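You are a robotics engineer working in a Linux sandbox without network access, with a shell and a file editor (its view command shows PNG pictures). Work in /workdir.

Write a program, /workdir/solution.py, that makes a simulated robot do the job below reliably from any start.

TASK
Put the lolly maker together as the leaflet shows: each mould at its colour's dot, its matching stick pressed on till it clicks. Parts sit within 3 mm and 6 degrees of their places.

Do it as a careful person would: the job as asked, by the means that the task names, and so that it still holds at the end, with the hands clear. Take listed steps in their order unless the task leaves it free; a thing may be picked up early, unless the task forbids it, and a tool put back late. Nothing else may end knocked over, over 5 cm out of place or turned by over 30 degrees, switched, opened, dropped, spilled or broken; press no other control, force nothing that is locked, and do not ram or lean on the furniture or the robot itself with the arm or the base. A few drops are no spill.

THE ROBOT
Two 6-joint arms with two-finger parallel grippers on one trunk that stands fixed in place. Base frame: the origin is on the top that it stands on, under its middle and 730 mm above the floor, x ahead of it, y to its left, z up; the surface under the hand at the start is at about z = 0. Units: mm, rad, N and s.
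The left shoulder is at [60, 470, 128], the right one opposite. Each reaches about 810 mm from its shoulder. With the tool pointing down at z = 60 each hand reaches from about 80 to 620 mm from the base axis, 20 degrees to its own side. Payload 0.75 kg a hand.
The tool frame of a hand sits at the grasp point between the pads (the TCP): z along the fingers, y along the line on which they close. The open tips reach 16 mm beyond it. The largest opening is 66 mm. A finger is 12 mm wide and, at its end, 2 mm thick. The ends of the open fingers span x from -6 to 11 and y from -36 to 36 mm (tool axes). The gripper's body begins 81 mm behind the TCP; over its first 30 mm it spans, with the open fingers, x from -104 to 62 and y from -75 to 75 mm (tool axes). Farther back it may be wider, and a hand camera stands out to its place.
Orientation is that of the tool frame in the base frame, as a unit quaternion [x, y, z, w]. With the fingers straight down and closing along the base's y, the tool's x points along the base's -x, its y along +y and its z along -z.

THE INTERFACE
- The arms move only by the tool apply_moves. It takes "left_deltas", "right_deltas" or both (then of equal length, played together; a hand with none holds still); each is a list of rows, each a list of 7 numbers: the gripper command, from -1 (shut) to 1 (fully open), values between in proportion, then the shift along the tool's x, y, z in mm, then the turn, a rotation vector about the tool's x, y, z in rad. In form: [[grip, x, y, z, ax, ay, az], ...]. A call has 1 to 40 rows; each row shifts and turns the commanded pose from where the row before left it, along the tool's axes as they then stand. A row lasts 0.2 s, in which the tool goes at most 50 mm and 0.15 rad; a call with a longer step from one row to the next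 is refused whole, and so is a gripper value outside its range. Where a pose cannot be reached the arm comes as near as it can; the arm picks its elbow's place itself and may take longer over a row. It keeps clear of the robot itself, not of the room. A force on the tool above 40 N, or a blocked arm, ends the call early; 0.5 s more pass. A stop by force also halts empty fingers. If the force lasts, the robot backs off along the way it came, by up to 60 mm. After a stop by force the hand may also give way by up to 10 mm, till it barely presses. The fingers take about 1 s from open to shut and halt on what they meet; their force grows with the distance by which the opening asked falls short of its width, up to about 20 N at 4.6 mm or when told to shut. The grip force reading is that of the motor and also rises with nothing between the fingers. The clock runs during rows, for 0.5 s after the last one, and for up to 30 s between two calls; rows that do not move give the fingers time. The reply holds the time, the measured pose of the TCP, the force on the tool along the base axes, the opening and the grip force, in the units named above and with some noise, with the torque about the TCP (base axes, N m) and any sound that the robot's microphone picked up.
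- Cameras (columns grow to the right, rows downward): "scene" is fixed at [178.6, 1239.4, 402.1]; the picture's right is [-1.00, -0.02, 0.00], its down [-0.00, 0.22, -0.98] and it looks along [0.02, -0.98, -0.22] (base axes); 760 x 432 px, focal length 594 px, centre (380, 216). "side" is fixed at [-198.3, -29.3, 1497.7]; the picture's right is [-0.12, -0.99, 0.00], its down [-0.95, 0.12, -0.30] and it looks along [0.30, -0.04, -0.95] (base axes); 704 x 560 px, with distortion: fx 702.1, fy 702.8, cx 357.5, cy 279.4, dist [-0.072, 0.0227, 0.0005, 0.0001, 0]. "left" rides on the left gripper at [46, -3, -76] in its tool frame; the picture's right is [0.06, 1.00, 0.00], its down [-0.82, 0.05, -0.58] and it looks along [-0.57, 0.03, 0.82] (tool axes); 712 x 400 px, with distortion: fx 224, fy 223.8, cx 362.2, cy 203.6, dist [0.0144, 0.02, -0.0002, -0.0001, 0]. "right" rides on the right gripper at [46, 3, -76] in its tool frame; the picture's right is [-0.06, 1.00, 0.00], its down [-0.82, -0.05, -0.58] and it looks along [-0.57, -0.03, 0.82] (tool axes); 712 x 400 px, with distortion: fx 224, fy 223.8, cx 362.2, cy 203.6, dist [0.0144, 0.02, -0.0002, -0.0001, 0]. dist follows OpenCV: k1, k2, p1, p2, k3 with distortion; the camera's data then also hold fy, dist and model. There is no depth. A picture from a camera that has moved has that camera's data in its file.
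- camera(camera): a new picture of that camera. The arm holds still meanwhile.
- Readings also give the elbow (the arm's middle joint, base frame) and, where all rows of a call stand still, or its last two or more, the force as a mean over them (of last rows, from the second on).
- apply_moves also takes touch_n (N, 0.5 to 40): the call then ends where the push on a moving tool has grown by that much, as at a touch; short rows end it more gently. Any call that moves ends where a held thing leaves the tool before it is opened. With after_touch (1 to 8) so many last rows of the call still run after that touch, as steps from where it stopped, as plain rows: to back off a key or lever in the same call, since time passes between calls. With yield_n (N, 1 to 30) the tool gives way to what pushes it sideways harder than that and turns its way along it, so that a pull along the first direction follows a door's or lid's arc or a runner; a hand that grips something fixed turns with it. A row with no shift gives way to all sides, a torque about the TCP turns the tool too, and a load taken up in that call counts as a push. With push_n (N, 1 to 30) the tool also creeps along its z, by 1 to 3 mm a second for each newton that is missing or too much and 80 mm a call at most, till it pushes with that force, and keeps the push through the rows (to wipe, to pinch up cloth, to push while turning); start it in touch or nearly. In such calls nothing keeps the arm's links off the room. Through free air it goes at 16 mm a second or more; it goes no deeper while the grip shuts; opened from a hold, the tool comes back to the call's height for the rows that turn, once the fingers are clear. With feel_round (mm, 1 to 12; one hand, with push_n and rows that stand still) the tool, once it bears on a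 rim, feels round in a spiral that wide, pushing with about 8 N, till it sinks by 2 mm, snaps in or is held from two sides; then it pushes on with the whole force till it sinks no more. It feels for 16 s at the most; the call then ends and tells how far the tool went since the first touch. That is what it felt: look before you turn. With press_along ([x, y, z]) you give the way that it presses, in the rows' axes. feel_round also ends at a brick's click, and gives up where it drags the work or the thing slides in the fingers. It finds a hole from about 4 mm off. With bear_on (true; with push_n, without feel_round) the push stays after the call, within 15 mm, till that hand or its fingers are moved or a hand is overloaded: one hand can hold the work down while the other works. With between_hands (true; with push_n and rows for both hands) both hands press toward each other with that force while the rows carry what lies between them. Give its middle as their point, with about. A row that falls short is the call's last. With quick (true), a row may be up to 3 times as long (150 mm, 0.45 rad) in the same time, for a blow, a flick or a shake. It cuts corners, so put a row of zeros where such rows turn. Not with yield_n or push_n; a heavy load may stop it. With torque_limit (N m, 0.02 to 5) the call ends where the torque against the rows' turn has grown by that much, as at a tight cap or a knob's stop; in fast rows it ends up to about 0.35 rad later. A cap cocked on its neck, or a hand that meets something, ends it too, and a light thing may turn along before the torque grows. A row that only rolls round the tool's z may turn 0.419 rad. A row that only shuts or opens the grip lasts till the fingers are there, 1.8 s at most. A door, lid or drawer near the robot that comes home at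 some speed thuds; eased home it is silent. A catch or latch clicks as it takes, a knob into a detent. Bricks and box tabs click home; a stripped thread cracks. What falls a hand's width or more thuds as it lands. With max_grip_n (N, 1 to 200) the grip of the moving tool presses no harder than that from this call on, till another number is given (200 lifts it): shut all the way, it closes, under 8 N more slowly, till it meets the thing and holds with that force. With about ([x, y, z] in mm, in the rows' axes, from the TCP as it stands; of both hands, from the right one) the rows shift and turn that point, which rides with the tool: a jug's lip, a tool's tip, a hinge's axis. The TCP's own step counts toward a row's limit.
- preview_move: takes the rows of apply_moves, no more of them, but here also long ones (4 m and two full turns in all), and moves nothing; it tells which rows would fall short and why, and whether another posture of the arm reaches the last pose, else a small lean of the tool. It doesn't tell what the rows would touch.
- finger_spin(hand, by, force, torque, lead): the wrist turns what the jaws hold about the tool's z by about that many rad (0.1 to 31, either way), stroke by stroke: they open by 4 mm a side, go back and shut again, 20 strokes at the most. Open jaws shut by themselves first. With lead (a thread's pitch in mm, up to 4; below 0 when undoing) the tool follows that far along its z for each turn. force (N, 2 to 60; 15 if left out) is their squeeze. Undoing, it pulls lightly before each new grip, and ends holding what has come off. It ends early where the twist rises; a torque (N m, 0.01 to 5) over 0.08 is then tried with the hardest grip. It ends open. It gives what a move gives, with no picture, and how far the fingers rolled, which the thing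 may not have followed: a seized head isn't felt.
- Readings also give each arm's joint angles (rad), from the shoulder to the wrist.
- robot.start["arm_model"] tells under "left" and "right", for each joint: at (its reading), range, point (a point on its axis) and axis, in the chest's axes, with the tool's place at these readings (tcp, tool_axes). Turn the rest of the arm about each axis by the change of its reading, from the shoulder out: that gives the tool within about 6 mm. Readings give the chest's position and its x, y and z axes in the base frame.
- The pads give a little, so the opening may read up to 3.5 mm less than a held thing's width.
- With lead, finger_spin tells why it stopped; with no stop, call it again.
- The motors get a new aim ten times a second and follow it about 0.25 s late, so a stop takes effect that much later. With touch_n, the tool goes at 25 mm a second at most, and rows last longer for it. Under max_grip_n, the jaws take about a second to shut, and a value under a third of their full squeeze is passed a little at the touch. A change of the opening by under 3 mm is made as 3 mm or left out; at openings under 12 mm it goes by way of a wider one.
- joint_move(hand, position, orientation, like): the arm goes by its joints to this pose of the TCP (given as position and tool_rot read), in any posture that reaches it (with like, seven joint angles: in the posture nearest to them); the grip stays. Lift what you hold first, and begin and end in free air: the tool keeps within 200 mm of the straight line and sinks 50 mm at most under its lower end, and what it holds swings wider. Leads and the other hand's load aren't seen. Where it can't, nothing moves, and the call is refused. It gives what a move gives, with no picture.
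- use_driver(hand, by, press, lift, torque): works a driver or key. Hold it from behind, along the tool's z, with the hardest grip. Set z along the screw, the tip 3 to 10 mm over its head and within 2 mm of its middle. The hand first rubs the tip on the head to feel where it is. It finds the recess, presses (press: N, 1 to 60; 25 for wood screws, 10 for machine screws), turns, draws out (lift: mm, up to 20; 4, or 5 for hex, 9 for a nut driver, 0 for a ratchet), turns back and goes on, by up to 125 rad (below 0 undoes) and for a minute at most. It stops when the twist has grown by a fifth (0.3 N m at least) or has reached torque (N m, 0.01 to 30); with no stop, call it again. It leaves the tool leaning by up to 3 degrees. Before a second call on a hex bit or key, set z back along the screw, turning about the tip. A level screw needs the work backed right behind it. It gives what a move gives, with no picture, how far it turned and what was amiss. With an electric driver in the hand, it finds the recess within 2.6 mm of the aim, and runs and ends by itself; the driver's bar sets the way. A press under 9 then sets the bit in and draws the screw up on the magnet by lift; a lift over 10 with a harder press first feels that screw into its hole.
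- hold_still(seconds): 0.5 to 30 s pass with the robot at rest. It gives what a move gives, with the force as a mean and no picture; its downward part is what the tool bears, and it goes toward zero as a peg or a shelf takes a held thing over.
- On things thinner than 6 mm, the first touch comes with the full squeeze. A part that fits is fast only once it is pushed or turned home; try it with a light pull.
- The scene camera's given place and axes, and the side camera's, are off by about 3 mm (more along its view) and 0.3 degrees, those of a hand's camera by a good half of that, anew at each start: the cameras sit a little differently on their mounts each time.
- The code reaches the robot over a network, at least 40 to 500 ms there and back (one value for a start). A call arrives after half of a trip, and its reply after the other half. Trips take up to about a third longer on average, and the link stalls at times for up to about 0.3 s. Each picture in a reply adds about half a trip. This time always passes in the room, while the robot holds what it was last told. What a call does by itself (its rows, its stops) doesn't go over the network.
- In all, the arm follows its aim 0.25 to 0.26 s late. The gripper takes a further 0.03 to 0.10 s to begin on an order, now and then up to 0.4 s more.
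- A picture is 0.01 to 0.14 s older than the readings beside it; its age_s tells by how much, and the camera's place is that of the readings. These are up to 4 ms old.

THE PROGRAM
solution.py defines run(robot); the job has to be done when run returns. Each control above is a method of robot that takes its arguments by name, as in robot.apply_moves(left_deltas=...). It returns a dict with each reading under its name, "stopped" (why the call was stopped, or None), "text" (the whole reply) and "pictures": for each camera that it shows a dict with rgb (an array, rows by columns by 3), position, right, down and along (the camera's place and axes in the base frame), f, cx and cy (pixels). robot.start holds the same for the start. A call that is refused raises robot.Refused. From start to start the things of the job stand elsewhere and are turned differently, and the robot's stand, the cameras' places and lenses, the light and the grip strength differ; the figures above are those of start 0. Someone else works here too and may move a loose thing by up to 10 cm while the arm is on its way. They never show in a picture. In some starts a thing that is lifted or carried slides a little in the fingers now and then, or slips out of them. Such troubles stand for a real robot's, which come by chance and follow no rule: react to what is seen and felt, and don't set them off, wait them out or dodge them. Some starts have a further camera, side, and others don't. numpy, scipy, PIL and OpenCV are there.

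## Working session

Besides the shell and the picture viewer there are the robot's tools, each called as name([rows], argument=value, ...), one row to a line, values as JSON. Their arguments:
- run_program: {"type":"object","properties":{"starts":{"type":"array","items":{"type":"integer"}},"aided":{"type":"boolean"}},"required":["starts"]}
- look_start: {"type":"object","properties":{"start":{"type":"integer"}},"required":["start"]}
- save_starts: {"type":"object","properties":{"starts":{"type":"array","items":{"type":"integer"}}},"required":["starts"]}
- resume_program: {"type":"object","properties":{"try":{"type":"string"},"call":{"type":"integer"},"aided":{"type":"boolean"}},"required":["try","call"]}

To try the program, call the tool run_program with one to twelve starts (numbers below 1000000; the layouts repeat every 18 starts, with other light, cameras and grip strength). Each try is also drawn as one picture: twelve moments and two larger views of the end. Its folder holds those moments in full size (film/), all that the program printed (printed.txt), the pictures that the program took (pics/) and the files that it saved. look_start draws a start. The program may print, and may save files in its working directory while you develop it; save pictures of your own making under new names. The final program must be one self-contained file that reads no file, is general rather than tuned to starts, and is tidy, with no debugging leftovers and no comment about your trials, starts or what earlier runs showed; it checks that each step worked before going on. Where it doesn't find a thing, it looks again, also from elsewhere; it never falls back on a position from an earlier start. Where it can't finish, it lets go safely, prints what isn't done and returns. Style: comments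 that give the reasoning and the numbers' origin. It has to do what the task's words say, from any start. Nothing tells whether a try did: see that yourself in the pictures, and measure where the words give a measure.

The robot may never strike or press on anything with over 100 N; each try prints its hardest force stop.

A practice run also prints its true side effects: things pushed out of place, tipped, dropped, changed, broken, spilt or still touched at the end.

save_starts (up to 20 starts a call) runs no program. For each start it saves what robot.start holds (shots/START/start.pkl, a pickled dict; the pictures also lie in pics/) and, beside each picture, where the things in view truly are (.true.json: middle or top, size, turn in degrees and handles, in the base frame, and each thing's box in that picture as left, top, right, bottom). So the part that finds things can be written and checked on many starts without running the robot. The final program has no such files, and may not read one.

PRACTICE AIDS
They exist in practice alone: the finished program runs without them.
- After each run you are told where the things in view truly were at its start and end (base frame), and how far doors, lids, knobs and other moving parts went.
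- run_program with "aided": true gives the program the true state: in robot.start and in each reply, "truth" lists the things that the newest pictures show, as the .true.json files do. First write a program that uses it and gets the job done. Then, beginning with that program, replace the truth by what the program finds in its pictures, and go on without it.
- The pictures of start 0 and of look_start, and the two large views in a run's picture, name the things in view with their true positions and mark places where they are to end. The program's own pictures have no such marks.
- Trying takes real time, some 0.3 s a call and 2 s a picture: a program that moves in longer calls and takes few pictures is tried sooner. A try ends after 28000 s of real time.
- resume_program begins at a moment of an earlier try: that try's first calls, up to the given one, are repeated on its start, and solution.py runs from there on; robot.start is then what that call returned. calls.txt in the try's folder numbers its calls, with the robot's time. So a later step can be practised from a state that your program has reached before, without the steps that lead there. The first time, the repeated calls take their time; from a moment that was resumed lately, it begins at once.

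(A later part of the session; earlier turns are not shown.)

run_program(starts=[0,10,1,2,3,8,9,11,13,14,15,17], aided=true)

```text
start 0: the program ran to its end; ended at 160 s after 98 calls; force stops 0; side effects: none; picture: runs/008_start0/film.png
truly, at the start (base frame, mm): lolly maker base middle [280.0, -100.0, 32.0], turned -90.0 degrees; lolly frame middle [408.0, 254.0, 21.0], turned -89.0 degrees; red lolly mould middle [318.0, 241.0, 46.0], turned -90.0 degrees; orange lolly mould middle [224.0, 384.0, 46.0], turned -171.0 degrees; yellow lolly mould middle [243.0, 122.0, 46.0], turned 89.0 degrees; green lolly mould middle [302.0, 307.0, 46.0], turned -89.0 degrees; purple lolly mould middle [215.0, 261.0, 46.0], turned 34.0 degrees; red lolly stick middle [203.0, -434.0, 25.0], turned 104.0 degrees; orange lolly stick middle [247.0, -600.0, 20.0], turned -134.0 degrees; yellow lolly stick middle [403.0, -400.0, 25.0], turned -121.0 degrees; green lolly stick middle [212.0, -344.0, 25.0], turned 99.0 degrees; purple lolly stick middle [360.0, -477.0, 68.0], turned -89.0 degrees; lolly maker parts tray middle [328.0, 252.0, 5.0], turned -89.0 degrees; lolly maker leaflet middle [608.0, -100.0, 133.0], turned -91.0 degrees; lolly maker fittings tray middle [315.0, -427.0, 36.0], turned -89.0 degrees
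truly, at the end (base frame, mm): lolly maker base middle [280.0, -100.0, 32.0], turned -90.0 degrees; lolly frame middle [408.0, 254.0, 21.0], turned -89.0 degrees; red lolly mould middle [318.0, 241.0, 46.0], turned -90.0 degrees; orange lolly mould middle [224.0, 384.0, 46.0], turned -171.0 degrees; yellow lolly mould middle [243.0, 122.0, 46.0], turned 89.0 degrees; green lolly mould middle [302.0, 307.0, 46.0], turned -89.0 degrees; purple lolly mould middle [215.0, 261.0, 46.0], turned 34.0 degrees; red lolly stick middle [203.0, -434.0, 25.0], turned 104.0 degrees; orange lolly stick middle [247.0, -600.0, 20.0], turned -134.0 degrees; yellow lolly stick middle [403.0, -400.0, 25.0], turned -121.0 degrees; green lolly stick middle [212.0, -344.0, 25.0], turned 99.0 degrees; purple lolly stick middle [360.0, -477.0, 68.0], turned -89.0 degrees; lolly maker fittings tray middle [315.0, -427.0, 36.0], turned -89.0 degrees; lolly maker parts tray middle [328.0, 252.0, 5.0], turned -89.0 degrees
16 [0.21, 0.2, 0.26, 0.17, 0.19, 0.25, 0.06, 0.21, 0.27, 0.53, 0.24, 0.26, 0.48, 0.34, 0.7, 0.22] ('red', 'orange', 'yellow', 'green', 'purple')
right [-0.0, 0.1, -0.0, -0.1, 0.3, 0.3, 0.1, 0.3, 0.3, 0.1, -0.2, -0.0, -0.6, -0.3, -0.2, 0.3, 0.7, 0.0]
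left [-1.0, -0.1, -0.5, 1.3, -0.1, -0.7, -0.1, -0.3, -0.9, 0.1, 0.5, -0.3, -0.2, 0.2, -0.8, -0.2, 0.2, -0.1]
calls 99 cpu 4

start 10: the program ran to its end; ended at 46 s after 40 calls; force stops 0; side effects: none; picture: runs/008_start10/film.png
truly, at the start (base frame, mm): lolly maker base middle [280.0, -50.0, 32.0], turned -90.0 degrees; lolly frame middle [410.0, 265.0, 21.0], turned -90.0 degrees; red lolly mould middle [326.0, 193.0, 46.0], turned -81.0 degrees; orange lolly mould middle [149.0, 341.0, 41.0], turned 19.0 degrees; yellow lolly mould middle [158.0, 161.0, 41.0], turned -98.0 degrees; green lolly mould middle [330.0, 309.0, 46.0], turned 118.0 degrees; purple lolly mould middle [248.0, 287.0, 46.0], turned -2.0 degrees; red lolly stick middle [276.0, -338.0, 25.0], turned -175.0 degrees; orange lolly stick middle [301.0, -561.0, 20.0], turned -128.0 degrees; yellow lolly stick middle [430.0, -292.0, 24.0], turned 46.0 degrees; green lolly stick middle [229.0, -287.0, 25.0], turned -105.0 degrees; purple lolly stick middle [421.0, -426.0, 25.0], turned -151.0 degrees; lolly maker parts tray middle [330.0, 265.0, 5.0], turned -90.0 degrees; lolly maker leaflet middle [594.0, 33.0, 133.0], turned -87.0 degrees; lolly maker fittings tray middle [331.0, -369.0, 36.0], turned -89.0 degrees
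truly, at the end (base frame, mm): lolly maker base middle [280.0, -50.0, 32.0], turned -90.0 degrees; lolly frame middle [410.0, 265.0, 21.0], turned -90.0 degrees; red lolly mould middle [326.0, 193.0, 46.0], turned -81.0 degrees; orange lolly mould middle [149.0, 341.0, 41.0], turned 19.0 degrees; yellow lolly mould middle [158.0, 161.0, 41.0], turned -98.0 degrees; green lolly mould middle [330.0, 309.0, 46.0], turned 118.0 degrees; purple lolly mould middle [248.0, 287.0, 46.0], turned -2.0 degrees; red lolly stick middle [276.0, -338.0, 25.0], turned -175.0 degrees; orange lolly stick middle [301.0, -561.0, 20.0], turned -128.0 degrees; yellow lolly stick middle [430.0, -292.0, 24.0], turned 46.0 degrees; green lolly stick middle [229.0, -287.0, 25.0], turned -105.0 degrees; purple lolly stick middle [421.0, -426.0, 25.0], turned -151.0 degrees; lolly maker fittings tray middle [331.0, -369.0, 36.0], turned -89.0 degrees; lolly maker parts tray middle [330.0, 265.0, 5.0], turned -90.0 degrees
Traceback (most recent call last):
  File "solution.py", line 786, in run
    _real_run(r)
    ~~~~~~~~~^^^
  File "solution.py", line 755, in run
    m=job.calibrate(); print(len(m),np.round(m,2).tolist(),job.order)
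  File "solution.py", line 713, in calibrate
    base, sightings = self.first_sight_of_base(), []
                      ~~~~~~~~~~~~~~~~~~~~~~~~^^
  File "solution.py", line 707, in first_sight_of_base
    raise Setback("the base isn't in sight")
<run_path>.Setback: the base isn't in sight

calls 41 cpu 2

start 1: the program ran to its end; ended at 187 s after 107 calls; force stops 0; side effects: none; picture: runs/008_start1/film.png
truly, at the start (base frame, mm): lolly maker base middle [322.0, -98.0, 32.0], turned -91.0 degrees; lolly frame middle [410.0, 215.0, 21.0], turned -90.0 degrees; red lolly mould middle [305.0, 160.0, 46.0], turned -90.0 degrees; orange lolly mould middle [215.0, 289.0, 46.0], turned -126.0 degrees; yellow lolly mould middle [171.0, 114.0, 41.0], turned 141.0 degrees; green lolly mould middle [305.0, 270.0, 46.0], turned -90.0 degrees; purple lolly mould middle [153.0, 206.0, 41.0], turned -39.0 degrees; red lolly stick middle [239.0, -410.0, 25.0], turned -67.0 degrees; orange lolly stick middle [290.0, -594.0, 20.0], turned -109.0 degrees; yellow lolly stick middle [354.0, -391.0, 25.0], turned -88.0 degrees; green lolly stick middle [272.0, -288.0, 24.0], turned 156.0 degrees; purple lolly stick middle [434.0, -496.0, 25.0], turned 160.0 degrees; lolly maker parts tray middle [330.0, 215.0, 5.0], turned -90.0 degrees; lolly maker fittings tray middle [328.0, -422.0, 36.0], turned -91.0 degrees; lolly maker leaflet middle [593.0, -75.0, 133.0], turned -88.0 degrees
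truly, at the end (base frame, mm): lolly maker base middle [322.0, -98.0, 32.0], turned -91.0 degrees; lolly frame middle [410.0, 215.0, 21.0], turned -90.0 degrees; red lolly mould middle [305.0, 160.0, 46.0], turned -90.0 degrees; orange lolly mould middle [215.0, 289.0, 46.0], turned -126.0 degrees; yellow lolly mould middle [171.0, 114.0, 41.0], turned 141.0 degrees; green lolly mould middle [305.0, 270.0, 46.0], turned -90.0 degrees; purple lolly mould middle [153.0, 206.0, 41.0], turned -39.0 degrees; red lolly stick middle [239.0, -410.0, 25.0], turned -67.0 degrees; orange lolly stick middle [290.0, -594.0, 20.0], turned -109.0 degrees; yellow lolly stick middle [354.0, -391.0, 25.0], turned -88.0 degrees; green lolly stick middle [272.0, -288.0, 24.0], turned 156.0 degrees; purple lolly stick middle [434.0, -496.0, 25.0], turned 160.0 degrees; lolly maker fittings tray middle [328.0, -422.0, 36.0], turned -91.0 degrees; lolly maker parts tray middle [330.0, 215.0, 5.0], turned -90.0 degrees
13 [0.06, 0.04, 0.09, 0.13, 0.27, 0.19, 0.3, 0.18, 0.25, 0.12, 0.18, 0.14, 0.18] ('purple', 'green', 'yellow', 'orange', 'red')
right [0.1, -0.1, -0.3, 0.4, -0.3, 1.0, -0.0, 0.1, -0.4, 0.2, 0.2, 0.0, -0.3, -0.8, -0.7, 0.5, -0.1, 0.1]
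left [-0.0, 0.3, -0.1, 0.6, 0.2, 0.8, 0.0, -0.1, 0.3, 0.1, -0.2, -0.0, 1.4, -0.3, -0.3, -0.1, 0.5, 0.1]
calls 108 cpu 8

start 2: the program ran to its end; ended at 42 s after 40 calls; force stops 0; side effects: none; picture: runs/008_start2/film.png
truly, at the start (base frame, mm): lolly maker base middle [265.0, -101.0, 32.0], turned -88.0 degrees; lolly frame middle [490.0, 198.0, 19.0], turned -164.0 degrees; red lolly mould middle [305.0, 194.0, 46.0], turned 176.0 degrees; orange lolly mould middle [166.0, 330.0, 41.0], turned 116.0 degrees; yellow lolly mould middle [245.0, 144.0, 46.0], turned 38.0 degrees; green lolly mould middle [346.0, 294.0, 46.0], turned -81.0 degrees; purple lolly mould middle [209.0, 223.0, 46.0], turned 171.0 degrees; red lolly stick middle [276.0, -460.0, 68.0], turned -92.0 degrees; orange lolly stick middle [217.0, -603.0, 26.0], turned -109.0 degrees; yellow lolly stick middle [405.0, -408.0, 25.0], turned -125.0 degrees; green lolly stick middle [255.0, -374.0, 25.0], turned 145.0 degrees; purple lolly stick middle [406.0, -492.0, 25.0], turned -96.0 degrees; lolly maker parts tray middle [330.0, 215.0, 5.0], turned -90.0 degrees; lolly maker leaflet middle [608.0, -136.0, 133.0], turned -92.0 degrees; lolly maker fittings tray middle [321.0, -462.0, 36.0], turned -92.0 degrees
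truly, at the end (base frame, mm): lolly maker base middle [265.0, -101.0, 32.0], turned -88.0 degrees; lolly frame middle [490.0, 198.0, 19.0], turned -164.0 degrees; red lolly mould middle [305.0, 194.0, 46.0], turned 176.0 degrees; orange lolly mould middle [166.0, 330.0, 41.0], turned 116.0 degrees; yellow lolly mould middle [245.0, 144.0, 46.0], turned 38.0 degrees; green lolly mould middle [346.0, 294.0, 46.0], turned -81.0 degrees; purple lolly mould middle [209.0, 223.0, 46.0], turned 171.0 degrees; red lolly stick middle [276.0, -460.0, 68.0], turned -92.0 degrees; orange lolly stick middle [217.0, -603.0, 26.0], turned -109.0 degrees; yellow lolly stick middle [405.0, -408.0, 25.0], turned -125.0 degrees; green lolly stick middle [255.0, -374.0, 25.0], turned 145.0 degrees; purple lolly stick middle [406.0, -492.0, 25.0], turned -96.0 degrees; lolly maker fittings tray middle [321.0, -462.0, 36.0], turned -92.0 degrees; lolly maker parts tray middle [330.0, 215.0, 5.0], turned -90.0 degrees
Traceback (most recent call last):
  File "solution.py", line 786, in run
    _real_run(r)
    ~~~~~~~~~^^^
  File "solution.py", line 755, in run
    m=job.calibrate(); print(len(m),np.round(m,2).tolist(),job.order)
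  File "solution.py", line 713, in calibrate
    base, sightings = self.first_sight_of_base(), []
                      ~~~~~~~~~~~~~~~~~~~~~~~~^^
  File "solution.py", line 707, in first_sight_of_base
    raise Setback("the base isn't in sight")
<run_path>.Setback: the base isn't in sight

calls 41 cpu 2

start 3: the program ran to its end; ended at 42 s after 40 calls; force stops 0; side effects: none; picture: runs/008_start3/film.png
truly, at the start (base frame, mm): lolly maker base middle [280.0, 0.0, 32.0], turned -90.0 degrees; lolly frame middle [398.0, 407.0, 19.0], turned 89.0 degrees; red lolly mould middle [327.0, 274.0, 46.0], turned -165.0 degrees; orange lolly mould middle [146.0, 305.0, 41.0], turned 18.0 degrees; yellow lolly mould middle [242.0, 232.0, 46.0], turned -136.0 degrees; green lolly mould middle [327.0, 355.0, 46.0], turned 60.0 degrees; purple lolly mould middle [263.0, 328.0, 46.0], turned 100.0 degrees; red lolly stick middle [163.0, -349.0, 20.0], turned -101.0 degrees; orange lolly stick middle [238.0, -482.0, 25.0], turned 116.0 degrees; yellow lolly stick middle [354.0, -281.0, 25.0], turned -128.0 degrees; green lolly stick middle [207.0, -227.0, 26.0], turned 150.0 degrees; purple lolly stick middle [332.0, -462.0, 25.0], turned -62.0 degrees; lolly maker parts tray middle [330.0, 315.0, 5.0], turned -90.0 degrees; lolly maker leaflet middle [598.0, 19.0, 133.0], turned -88.0 degrees; lolly maker fittings tray middle [325.0, -361.0, 36.0], turned -92.0 degrees
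truly, at the end (base frame, mm): lolly maker base middle [280.0, 0.0, 32.0], turned -90.0 degrees; lolly frame middle [398.0, 407.0, 19.0], turned 89.0 degrees; red lolly mould middle [327.0, 274.0, 46.0], turned -165.0 degrees; orange lolly mould middle [146.0, 305.0, 41.0], turned 18.0 degrees; yellow lolly mould middle [242.0, 232.0, 46.0], turned -136.0 degrees; green lolly mould middle [327.0, 355.0, 46.0], turned 60.0 degrees; purple lolly mould middle [263.0, 328.0, 46.0], turned 100.0 degrees; red lolly stick middle [163.0, -349.0, 20.0], turned -101.0 degrees; orange lolly stick middle [238.0, -482.0, 25.0], turned 116.0 degrees; yellow lolly stick middle [354.0, -281.0, 25.0], turned -128.0 degrees; green lolly stick middle [207.0, -227.0, 26.0], turned 150.0 degrees; purple lolly stick middle [332.0, -462.0, 25.0], turned -62.0 degrees; lolly maker fittings tray middle [325.0, -361.0, 36.0], turned -92.0 degrees; lolly maker parts tray middle [330.0, 315.0, 5.0], turned -90.0 degrees
Traceback (most recent call last):
  File "solution.py", line 786, in run
    _real_run(r)
    ~~~~~~~~~^^^
  File "solution.py", line 755, in run
    m=job.calibrate(); print(len(m),np.round(m,2).tolist(),job.order)
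  File "solution.py", line 713, in calibrate
    base, sightings = self.first_sight_of_base(), []
                      ~~~~~~~~~~~~~~~~~~~~~~~~^^
  File "solution.py", line 707, in first_sight_of_base
    raise Setback("the base isn't in sight")
<run_path>.Setback: the base isn't in sight

calls 41 cpu 2

start 8: the program ran to its end; ended at 57 s after 40 calls; force stops 0; side effects: none; picture: runs/008_start8/film.png
truly, at the start (base frame, mm): lolly maker base middle [342.0, -173.0, 32.0], turned -92.0 degrees; lolly frame middle [430.0, 204.0, 21.0], turned 98.0 degrees; red lolly mould middle [353.0, 132.0, 46.0], turned 0.0 degrees; orange lolly mould middle [218.0, 332.0, 46.0], turned 121.0 degrees; yellow lolly mould middle [260.0, 83.0, 46.0], turned -86.0 degrees; green lolly mould middle [299.0, 251.0, 46.0], turned -86.0 degrees; purple lolly mould middle [218.0, 229.0, 46.0], turned 128.0 degrees; red lolly stick middle [255.0, -510.0, 26.0], turned -49.0 degrees; orange lolly stick middle [338.0, -557.0, 25.0], turned 21.0 degrees; yellow lolly stick middle [429.0, -440.0, 68.0], turned -92.0 degrees; green lolly stick middle [310.0, -356.0, 22.0], turned 66.0 degrees; purple lolly stick middle [465.0, -534.0, 25.0], turned 46.0 degrees; lolly maker parts tray middle [327.0, 198.0, 5.0], turned -86.0 degrees; lolly maker leaflet middle [615.0, -74.0, 133.0], turned -89.0 degrees; lolly maker fittings tray middle [383.0, -489.0, 36.0], turned -92.0 degrees
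truly, at the end (base frame, mm): lolly maker base middle [342.0, -173.0, 32.0], turned -92.0 degrees; lolly frame middle [430.0, 204.0, 21.0], turned 98.0 degrees; red lolly mould middle [353.0, 132.0, 46.0], turned 0.0 degrees; orange lolly mould middle [218.0, 332.0, 46.0], turned 121.0 degrees; yellow lolly mould middle [260.0, 83.0, 46.0], turned -86.0 degrees; green lolly mould middle [299.0, 251.0, 46.0], turned -86.0 degrees; purple lolly mould middle [218.0, 229.0, 46.0], turned 128.0 degrees; red lolly stick middle [255.0, -510.0, 26.0], turned -49.0 degrees; orange lolly stick middle [338.0, -557.0, 25.0], turned 21.0 degrees; yellow lolly stick middle [429.0, -440.0, 68.0], turned -92.0 degrees; green lolly stick middle [310.0, -356.0, 22.0], turned 66.0 degrees; purple lolly stick middle [465.0, -534.0, 25.0], turned 46.0 degrees; lolly maker fittings tray middle [383.0, -489.0, 36.0], turned -92.0 degrees; lolly maker parts tray middle [327.0, 198.0, 5.0], turned -86.0 degrees
Traceback (most recent call last):
  File "solution.py", line 786, in run
    _real_run(r)
    ~~~~~~~~~^^^
  File "solution.py", line 755, in run
    m=job.calibrate(); print(len(m),np.round(m,2).tolist(),job.order)
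  File "solution.py", line 713, in calibrate
    base, sightings = self.first_sight_of_base(), []
                      ~~~~~~~~~~~~~~~~~~~~~~~~^^
  File "solution.py", line 707, in first_sight_of_base
    raise Setback("the base isn't in sight")
<run_path>.Setback: the base isn't in sight

calls 41 cpu 2

start 9: the program ran to its end; ended at 47 s after 40 calls; force stops 0; side effects: none; picture: runs/008_start9/film.png
truly, at the start (base frame, mm): lolly maker base middle [265.0, -240.0, 32.0], turned -87.0 degrees; lolly frame middle [430.0, 212.0, 19.0], turned -53.0 degrees; red lolly mould middle [283.0, 91.0, 46.0], turned 70.0 degrees; orange lolly mould middle [195.0, 315.0, 46.0], turned 31.0 degrees; yellow lolly mould middle [193.0, 74.0, 46.0], turned -91.0 degrees; green lolly mould middle [271.0, 241.0, 46.0], turned 169.0 degrees; purple lolly mould middle [167.0, 192.0, 46.0], turned -21.0 degrees; red lolly stick middle [206.0, -559.0, 26.0], turned 159.0 degrees; orange lolly stick middle [217.0, -666.0, 25.0], turned 19.0 degrees; yellow lolly stick middle [383.0, -454.0, 25.0], turned -40.0 degrees; green lolly stick middle [225.0, -432.0, 25.0], turned -63.0 degrees; purple lolly stick middle [398.0, -577.0, 25.0], turned -22.0 degrees; lolly maker parts tray middle [269.0, 183.0, 5.0], turned -91.0 degrees; lolly maker leaflet middle [537.0, -151.0, 133.0], turned -93.0 degrees; lolly maker fittings tray middle [329.0, -553.0, 36.0], turned -87.0 degrees
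truly, at the end (base frame, mm): lolly maker base middle [265.0, -240.0, 32.0], turned -87.0 degrees; lolly frame middle [430.0, 212.0, 19.0], turned -53.0 degrees; red lolly mould middle [283.0, 91.0, 46.0], turned 70.0 degrees; orange lolly mould middle [195.0, 315.0, 46.0], turned 31.0 degrees; yellow lolly mould middle [193.0, 74.0, 46.0], turned -91.0 degrees; green lolly mould middle [271.0, 241.0, 46.0], turned 169.0 degrees; purple lolly mould middle [167.0, 192.0, 46.0], turned -21.0 degrees; red lolly stick middle [206.0, -559.0, 26.0], turned 159.0 degrees; orange lolly stick middle [217.0, -666.0, 25.0], turned 19.0 degrees; yellow lolly stick middle [383.0, -454.0, 25.0], turned -40.0 degrees; green lolly stick middle [225.0, -432.0, 25.0], turned -63.0 degrees; purple lolly stick middle [398.0, -577.0, 25.0], turned -22.0 degrees; lolly maker fittings tray middle [329.0, -553.0, 36.0], turned -87.0 degrees; lolly maker leaflet middle [537.0, -151.0, 133.0], turned -93.0 degrees; lolly maker parts tray middle [269.0, 183.0, 5.0], turned -91.0 degrees
Traceback (most recent call last):
  File "solution.py", line 786, in run
    _real_run(r)
    ~~~~~~~~~^^^
  File "solution.py", line 755, in run
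    m=job.calibrate(); print(len(m),np.round(m,2).tolist(),job.order)
  File "solution.py", line 713, in calibrate
    base, sightings = self.first_sight_of_base(), []
                      ~~~~~~~~~~~~~~~~~~~~~~~~^^
  File "solution.py", line 707, in first_sight_of_base
    raise Setback("the base isn't in sight")
<run_path>.Setback: the base isn't in sight

calls 41 cpu 2

start 11: the program ran to its end; ended at 40 s after 40 calls; force stops 0; side effects: none; picture: runs/008_start11/film.png
truly, at the start (base frame, mm): lolly maker base middle [280.0, -100.0, 32.0], turned -90.0 degrees; lolly frame middle [404.0, 87.0, 19.0], turned -93.0 degrees; red lolly mould middle [311.0, 178.0, 46.0], turned -90.0 degrees; orange lolly mould middle [148.0, 323.0, 41.0], turned 48.0 degrees; yellow lolly mould middle [159.0, 160.0, 41.0], turned 162.0 degrees; green lolly mould middle [302.0, 247.0, 46.0], turned 34.0 degrees; purple lolly mould middle [238.0, 222.0, 46.0], turned -107.0 degrees; red lolly stick middle [230.0, -420.0, 25.0], turned 41.0 degrees; orange lolly stick middle [230.0, -603.0, 25.0], turned 134.0 degrees; yellow lolly stick middle [420.0, -388.0, 25.0], turned 100.0 degrees; green lolly stick middle [282.0, -326.0, 24.0], turned 29.0 degrees; purple lolly stick middle [315.0, -503.0, 25.0], turned 90.0 degrees; lolly maker parts tray middle [336.0, 233.0, 5.0], turned -90.0 degrees; lolly maker leaflet middle [603.0, -91.0, 133.0], turned -89.0 degrees; lolly maker fittings tray middle [333.0, -454.0, 36.0], turned -89.0 degrees
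truly, at the end (base frame, mm): lolly maker base middle [280.0, -100.0, 32.0], turned -90.0 degrees; lolly frame middle [404.0, 87.0, 19.0], turned -93.0 degrees; red lolly mould middle [311.0, 178.0, 46.0], turned -90.0 degrees; orange lolly mould middle [148.0, 323.0, 41.0], turned 48.0 degrees; yellow lolly mould middle [159.0, 160.0, 41.0], turned 162.0 degrees; green lolly mould middle [302.0, 247.0, 46.0], turned 34.0 degrees; purple lolly mould middle [238.0, 222.0, 46.0], turned -107.0 degrees; red lolly stick middle [230.0, -420.0, 25.0], turned 41.0 degrees; orange lolly stick middle [230.0, -603.0, 25.0], turned 134.0 degrees; yellow lolly stick middle [420.0, -388.0, 25.0], turned 100.0 degrees; green lolly stick middle [282.0, -326.0, 24.0], turned 29.0 degrees; purple lolly stick middle [315.0, -503.0, 25.0], turned 90.0 degrees; lolly maker fittings tray middle [333.0, -454.0, 36.0], turned -89.0 degrees; lolly maker parts tray middle [336.0, 233.0, 5.0], turned -90.0 degrees
Traceback (most recent call last):
  File "solution.py", line 786, in run
    _real_run(r)
    ~~~~~~~~~^^^
  File "solution.py", line 755, in run
    m=job.calibrate(); print(len(m),np.round(m,2).tolist(),job.order)
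  File "solution.py", line 713, in calibrate
    base, sightings = self.first_sight_of_base(), []
                      ~~~~~~~~~~~~~~~~~~~~~~~~^^
  File "solution.py", line 707, in first_sight_of_base
    raise Setback("the base isn't in sight")
<run_path>.Setback: the base isn't in sight

calls 41 cpu 2

start 13: the program ran to its end; ended at 43 s after 40 calls; force stops 0; side effects: none; picture: runs/008_start13/film.png
truly, at the start (base frame, mm): lolly maker base middle [283.0, -149.0, 32.0], turned -91.0 degrees; lolly frame middle [494.0, 234.0, 19.0], turned 12.0 degrees; red lolly mould middle [318.0, 167.0, 46.0], turned -90.0 degrees; orange lolly mould middle [245.0, 300.0, 46.0], turned -178.0 degrees; yellow lolly mould middle [247.0, 87.0, 46.0], turned 151.0 degrees; green lolly mould middle [317.0, 277.0, 46.0], turned -90.0 degrees; purple lolly mould middle [233.0, 236.0, 46.0], turned -55.0 degrees; red lolly stick middle [264.0, -436.0, 22.0], turned -16.0 degrees; orange lolly stick middle [237.0, -548.0, 25.0], turned -127.0 degrees; yellow lolly stick middle [421.0, -407.0, 25.0], turned -105.0 degrees; green lolly stick middle [213.0, -339.0, 25.0], turned -50.0 degrees; purple lolly stick middle [343.0, -503.0, 25.0], turned -170.0 degrees; lolly maker parts tray middle [343.0, 222.0, 5.0], turned -90.0 degrees; lolly maker leaflet middle [610.0, -89.0, 133.0], turned -92.0 degrees; lolly maker fittings tray middle [330.0, -465.0, 36.0], turned -91.0 degrees
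truly, at the end (base frame, mm): lolly maker base middle [283.0, -149.0, 32.0], turned -91.0 degrees; lolly frame middle [494.0, 234.0, 19.0], turned 12.0 degrees; red lolly mould middle [318.0, 167.0, 46.0], turned -90.0 degrees; orange lolly mould middle [245.0, 300.0, 46.0], turned -178.0 degrees; yellow lolly mould middle [247.0, 87.0, 46.0], turned 151.0 degrees; green lolly mould middle [317.0, 277.0, 46.0], turned -90.0 degrees; purple lolly mould middle [233.0, 236.0, 46.0], turned -55.0 degrees; red lolly stick middle [264.0, -436.0, 22.0], turned -16.0 degrees; orange lolly stick middle [237.0, -548.0, 25.0], turned -127.0 degrees; yellow lolly stick middle [421.0, -407.0, 25.0], turned -105.0 degrees; green lolly stick middle [213.0, -339.0, 25.0], turned -50.0 degrees; purple lolly stick middle [343.0, -503.0, 25.0], turned -170.0 degrees; lolly maker fittings tray middle [330.0, -465.0, 36.0], turned -91.0 degrees; lolly maker parts tray middle [343.0, 222.0, 5.0], turned -90.0 degrees
Traceback (most recent call last):
  File "solution.py", line 786, in run
    _real_run(r)
    ~~~~~~~~~^^^
  File "solution.py", line 755, in run
    m=job.calibrate(); print(len(m),np.round(m,2).tolist(),job.order)
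  File "solution.py", line 713, in calibrate
    base, sightings = self.first_sight_of_base(), []
                      ~~~~~~~~~~~~~~~~~~~~~~~~^^
  File "solution.py", line 707, in first_sight_of_base
    raise Setback("the base isn't in sight")
<run_path>.Setback: the base isn't in sight

calls 41 cpu 2

start 14: the program ran to its end; ended at 169 s after 96 calls; force stops 0; side effects: none; picture: runs/008_start14/film.png
truly, at the start (base frame, mm): lolly maker base middle [280.0, -100.0, 32.0], turned -90.0 degrees; lolly frame middle [469.0, 243.0, 19.0], turned -48.0 degrees; red lolly mould middle [305.0, 160.0, 46.0], turned -90.0 degrees; orange lolly mould middle [213.0, 325.0, 46.0], turned 4.0 degrees; yellow lolly mould middle [288.0, 84.0, 46.0], turned 144.0 degrees; green lolly mould middle [305.0, 270.0, 46.0], turned -90.0 degrees; purple lolly mould middle [157.0, 187.0, 41.0], turned 78.0 degrees; red lolly stick middle [209.0, -437.0, 24.0], turned -137.0 degrees; orange lolly stick middle [215.0, -610.0, 20.0], turned -25.0 degrees; yellow lolly stick middle [327.0, -401.0, 25.0], turned 159.0 degrees; green lolly stick middle [142.0, -314.0, 20.0], turned 120.0 degrees; purple lolly stick middle [300.0, -507.0, 25.0], turned 82.0 degrees; lolly maker parts tray middle [330.0, 215.0, 5.0], turned -90.0 degrees; lolly maker leaflet middle [595.0, -100.0, 133.0], turned -90.0 degrees; lolly maker fittings tray middle [309.0, -431.0, 36.0], turned -89.0 degrees
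truly, at the end (base frame, mm): lolly maker base middle [280.0, -100.0, 32.0], turned -90.0 degrees; lolly frame middle [469.0, 243.0, 19.0], turned -48.0 degrees; red lolly mould middle [305.0, 160.0, 46.0], turned -90.0 degrees; orange lolly mould middle [213.0, 325.0, 46.0], turned 4.0 degrees; yellow lolly mould middle [288.0, 84.0, 46.0], turned 144.0 degrees; green lolly mould middle [305.0, 270.0, 46.0], turned -90.0 degrees; purple lolly mould middle [157.0, 187.0, 41.0], turned 78.0 degrees; red lolly stick middle [209.0, -437.0, 24.0], turned -137.0 degrees; orange lolly stick middle [215.0, -610.0, 20.0], turned -25.0 degrees; yellow lolly stick middle [327.0, -401.0, 25.0], turned 159.0 degrees; green lolly stick middle [142.0, -314.0, 20.0], turned 120.0 degrees; purple lolly stick middle [300.0, -507.0, 25.0], turned 82.0 degrees; lolly maker fittings tray middle [309.0, -431.0, 36.0], turned -89.0 degrees; lolly maker parts tray middle [330.0, 215.0, 5.0], turned -90.0 degrees
12 [0.16, 0.11, 0.39, 0.17, 0.3, 0.26, 0.18, 0.15, 0.08, 0.07, 0.06, 0.09] ('red', 'orange', 'yellow', 'green', 'purple')
right [-0.3, 0.6, -0.2, -0.5, 0.6, 0.1, 0.0, -0.3, 0.3, -0.1, -0.1, -0.1, -0.9, 0.5, 0.5, 0.3, -0.9, 0.0]
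left [0.3, -0.3, 0.0, -1.2, -0.6, -0.9, -0.0, 0.3, 0.1, 0.2, -0.0, 0.1, 0.0, -0.5, -0.2, -0.3, 0.3, -0.1]
calls 97 cpu 4

start 15: the program ran to its end; ended at 185 s after 105 calls; force stops 0; side effects: none; picture: runs/008_start15/film.png
truly, at the start (base frame, mm): lolly maker base middle [280.0, -100.0, 32.0], turned -90.0 degrees; lolly frame middle [440.0, 163.0, 19.0], turned -97.0 degrees; red lolly mould middle [340.0, 157.0, 46.0], turned -152.0 degrees; orange lolly mould middle [267.0, 315.0, 46.0], turned -105.0 degrees; yellow lolly mould middle [150.0, 125.0, 41.0], turned -63.0 degrees; green lolly mould middle [333.0, 276.0, 46.0], turned -63.0 degrees; purple lolly mould middle [206.0, 232.0, 46.0], turned 21.0 degrees; red lolly stick middle [226.0, -448.0, 25.0], turned -29.0 degrees; orange lolly stick middle [213.0, -534.0, 25.0], turned -73.0 degrees; yellow lolly stick middle [379.0, -304.0, 26.0], turned 75.0 degrees; green lolly stick middle [162.0, -272.0, 20.0], turned -86.0 degrees; purple lolly stick middle [316.0, -469.0, 25.0], turned -145.0 degrees; lolly maker parts tray middle [330.0, 215.0, 5.0], turned -90.0 degrees; lolly maker leaflet middle [604.0, -96.0, 133.0], turned -89.0 degrees; lolly maker fittings tray middle [308.0, -443.0, 36.0], turned -95.0 degrees
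truly, at the end (base frame, mm): lolly maker base middle [280.0, -100.0, 32.0], turned -90.0 degrees; lolly frame middle [440.0, 163.0, 19.0], turned -97.0 degrees; red lolly mould middle [340.0, 157.0, 46.0], turned -152.0 degrees; orange lolly mould middle [267.0, 315.0, 46.0], turned -105.0 degrees; yellow lolly mould middle [150.0, 125.0, 41.0], turned -63.0 degrees; green lolly mould middle [333.0, 276.0, 46.0], turned -63.0 degrees; purple lolly mould middle [206.0, 232.0, 46.0], turned 21.0 degrees; red lolly stick middle [226.0, -448.0, 25.0], turned -29.0 degrees; orange lolly stick middle [213.0, -534.0, 25.0], turned -73.0 degrees; yellow lolly stick middle [379.0, -304.0, 26.0], turned 75.0 degrees; green lolly stick middle [162.0, -272.0, 20.0], turned -86.0 degrees; purple lolly stick middle [316.0, -469.0, 25.0], turned -145.0 degrees; lolly maker fittings tray middle [308.0, -443.0, 36.0], turned -95.0 degrees; lolly maker parts tray middle [330.0, 215.0, 5.0], turned -90.0 degrees
16 [0.18, 0.11, 0.18, 0.1, 0.27, 0.15, 0.2, 0.33, 0.13, 0.14, 0.32, 0.65, 0.1, 0.29, 0.25, 0.44] ('red', 'orange', 'yellow', 'green', 'purple')
right [1.2, -0.3, 0.1, -1.1, -0.7, 0.5, -0.2, 0.2, -0.2, -0.2, 0.2, 0.4, 0.1, -0.9, 0.0, 0.4, 0.3, 0.0]
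left [0.6, 0.3, 0.0, -0.1, 0.8, 0.3, 0.2, -0.2, 0.3, 0.0, -0.2, 0.2, -0.5, -0.5, -0.7, 0.0, -0.1, 0.0]
calls 106 cpu 5

start 17: the program ran to its end; ended at 42 s after 40 calls; force stops 0; side effects: none; picture: runs/008_start17/film.png
truly, at the start (base frame, mm): lolly maker base middle [280.0, -100.0, 32.0], turned -90.0 degrees; lolly frame middle [409.0, 282.0, 19.0], turned -99.0 degrees; red lolly mould middle [314.0, 164.0, 46.0], turned -89.0 degrees; orange lolly mould middle [260.0, 328.0, 46.0], turned -89.0 degrees; yellow lolly mould middle [245.0, 113.0, 46.0], turned 87.0 degrees; green lolly mould middle [311.0, 274.0, 46.0], turned -89.0 degrees; purple lolly mould middle [237.0, 180.0, 46.0], turned -163.0 degrees; red lolly stick middle [212.0, -405.0, 25.0], turned -56.0 degrees; orange lolly stick middle [246.0, -574.0, 27.0], turned 99.0 degrees; yellow lolly stick middle [355.0, -379.0, 25.0], turned 151.0 degrees; green lolly stick middle [243.0, -335.0, 25.0], turned -52.0 degrees; purple lolly stick middle [391.0, -501.0, 25.0], turned 2.0 degrees; lolly maker parts tray middle [338.0, 220.0, 5.0], turned -89.0 degrees; lolly maker leaflet middle [596.0, -101.0, 133.0], turned -89.0 degrees; lolly maker fittings tray middle [331.0, -419.0, 36.0], turned -90.0 degrees
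truly, at the end (base frame, mm): lolly maker base middle [280.0, -100.0, 32.0], turned -90.0 degrees; lolly frame middle [409.0, 282.0, 19.0], turned -99.0 degrees; red lolly mould middle [314.0, 164.0, 46.0], turned -89.0 degrees; orange lolly mould middle [260.0, 328.0, 46.0], turned -89.0 degrees; yellow lolly mould middle [245.0, 113.0, 46.0], turned 87.0 degrees; green lolly mould middle [311.0, 274.0, 46.0], turned -89.0 degrees; purple lolly mould middle [237.0, 180.0, 46.0], turned -163.0 degrees; red lolly stick middle [212.0, -405.0, 25.0], turned -56.0 degrees; orange lolly stick middle [246.0, -574.0, 27.0], turned 99.0 degrees; yellow lolly stick middle [355.0, -379.0, 25.0], turned 151.0 degrees; green lolly stick middle [243.0, -335.0, 25.0], turned -52.0 degrees; purple lolly stick middle [391.0, -501.0, 25.0], turned 2.0 degrees; lolly maker fittings tray middle [331.0, -419.0, 36.0], turned -90.0 degrees; lolly maker parts tray middle [338.0, 220.0, 5.0], turned -89.0 degrees
Traceback (most recent call last):
  File "solution.py", line 786, in run
    _real_run(r)
    ~~~~~~~~~^^^
  File "solution.py", line 755, in run
    m=job.calibrate(); print(len(m),np.round(m,2).tolist(),job.order)
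  File "solution.py", line 713, in calibrate
    base, sightings = self.first_sight_of_base(), []
                      ~~~~~~~~~~~~~~~~~~~~~~~~^^
  File "solution.py", line 707, in first_sight_of_base
    raise Setback("the base isn't in sight")
<run_path>.Setback: the base isn't in sight

calls 41 cpu 2
```

```bash
cd /workdir && ls -la . src dev runs && wc -l src/*.py
```

```text
.:
total 84
drwxr-xr-x  9 agent agent  4096 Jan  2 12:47 .
drwxr-xr-x 22 root  root   4096 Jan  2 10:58 ..
-rwxr-xr-x  1 agent agent   184 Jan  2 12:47 build.sh
drwxr-xr-x  2 agent agent  4096 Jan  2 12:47 dev
drwxr-xr-x  2 agent agent  4096 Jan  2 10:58 pics
drwxr-xr-x 23 agent agent  4096 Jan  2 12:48 runs
drwxr-xr-x 20 agent agent  4096 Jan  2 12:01 shots
-rw-r--r--  1 agent agent 40504 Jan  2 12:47 solution.py
drwxr-xr-x  2 agent agent  4096 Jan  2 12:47 src
drwxr-xr-x  3 agent agent  4096 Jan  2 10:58 start0
drwxr-xr-x  2 agent agent  4096 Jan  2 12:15 v

dev:
total 92
drwxr-xr-x 2 agent agent 4096 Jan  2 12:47 .
drwxr-xr-x 9 agent agent 4096 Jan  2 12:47 ..
-rw-r--r-- 1 agent agent  944 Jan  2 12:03 e1.py
-rw-r--r-- 1 agent agent 1104 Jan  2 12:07 e2.py
-rw-r--r-- 1 agent agent 2508 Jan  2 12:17 e3.py
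-rw-r--r-- 1 agent agent 3103 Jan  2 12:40 e4.py
-rw-r--r-- 1 agent agent  363 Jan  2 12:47 e5.py
-rw-r--r-- 1 agent agent 3332 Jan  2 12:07 explib.py
-rw-r--r-- 1 agent agent 1250 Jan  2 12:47 fake.py
-rw-r--r-- 1 agent agent 1274 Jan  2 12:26 fing.py
-rw-r--r-- 1 agent agent 1261 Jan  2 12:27 fing2.py
-rw-r--r-- 1 agent agent 2904 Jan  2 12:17 fiterr.py
-rw-r--r-- 1 agent agent  928 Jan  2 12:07 kin.py
-rw-r--r-- 1 agent agent  272 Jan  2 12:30 lib.py
-rw-r--r-- 1 agent agent  701 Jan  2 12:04 mont.py
-rw-r--r-- 1 agent agent 2091 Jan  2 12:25 offcal.py
-rw-r--r-- 1 agent agent 1202 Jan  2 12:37 rec.py
-rw-r--r-- 1 agent agent 2000 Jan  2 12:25 rect.py
-rw-r--r-- 1 agent agent 2375 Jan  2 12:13 sfm.py
-rw-r--r-- 1 agent agent 4318 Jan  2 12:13 sfm2.py
-rw-r--r-- 1 agent agent 6374 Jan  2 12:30 shapefit.py

runs:
total 92
drwxr-xr-x 23 agent agent 4096 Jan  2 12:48 .
drwxr-xr-x  9 agent agent 4096 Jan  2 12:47 ..
drwxr-xr-x  4 agent agent 4096 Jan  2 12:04 002_start0
drwxr-xr-x  4 agent agent 4096 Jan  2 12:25 003_start0
drwxr-xr-x  4 agent agent 4096 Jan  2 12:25 003_start10
drwxr-xr-x  4 agent agent 4096 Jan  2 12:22 004_start0
drwxr-xr-x  4 agent agent 4096 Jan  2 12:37 005_start0
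drwxr-xr-x  4 agent agent 4096 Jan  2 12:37 005_start10
drwxr-xr-x  4 agent agent 4096 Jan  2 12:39 006_start0
drwxr-xr-x  4 agent agent 4096 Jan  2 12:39 006_start10
drwxr-xr-x  4 agent agent 4096 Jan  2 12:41 007_start0
drwxr-xr-x  4 agent agent 4096 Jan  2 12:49 008_start0
drwxr-xr-x  4 agent agent 4096 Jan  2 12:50 008_start1
drwxr-xr-x  4 agent agent 4096 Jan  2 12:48 008_start10
drwxr-xr-x  4 agent agent 4096 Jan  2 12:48 008_start11
drwxr-xr-x  4 agent agent 4096 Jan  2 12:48 008_start13
drwxr-xr-x  4 agent agent 4096 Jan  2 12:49 008_start14
drwxr-xr-x  4 agent agent 4096 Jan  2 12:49 008_start15
drwxr-xr-x  4 agent agent 4096 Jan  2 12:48 008_start17
drwxr-xr-x  4 agent agent 4096 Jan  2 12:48 008_start2
drwxr-xr-x  4 agent agent 4096 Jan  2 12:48 008_start3
drwxr-xr-x  4 agent agent 4096 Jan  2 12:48 008_start8
drwxr-xr-x  4 agent agent 4096 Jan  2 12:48 008_start9

src:
total 64
drwxr-xr-x 2 agent agent  4096 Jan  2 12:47 .
drwxr-xr-x 9 agent agent  4096 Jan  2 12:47 ..
-rw-r--r-- 1 agent agent  1785 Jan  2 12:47 10_geometry.py
-rw-r--r-- 1 agent agent  4797 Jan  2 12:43 20_shapes.py
-rw-r--r-- 1 agent agent  4101 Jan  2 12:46 25_kin.py
-rw-r--r-- 1 agent agent 11715 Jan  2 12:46 30_vision.py
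-rw-r--r-- 1 agent agent  5804 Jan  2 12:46 40_arm.py
-rw-r--r-- 1 agent agent  2023 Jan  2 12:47 45_room.py
-rw-r--r-- 1 agent agent  3216 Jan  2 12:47 50_scene.py
-rw-r--r-- 1 agent agent  5498 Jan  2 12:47 60_job.py
   62 src/10_geometry.py
   82 src/20_shapes.py
   79 src/25_kin.py
  199 src/30_vision.py
  118 src/40_arm.py
   41 src/45_room.py
   65 src/50_scene.py
  106 src/60_job.py
  752 total
```

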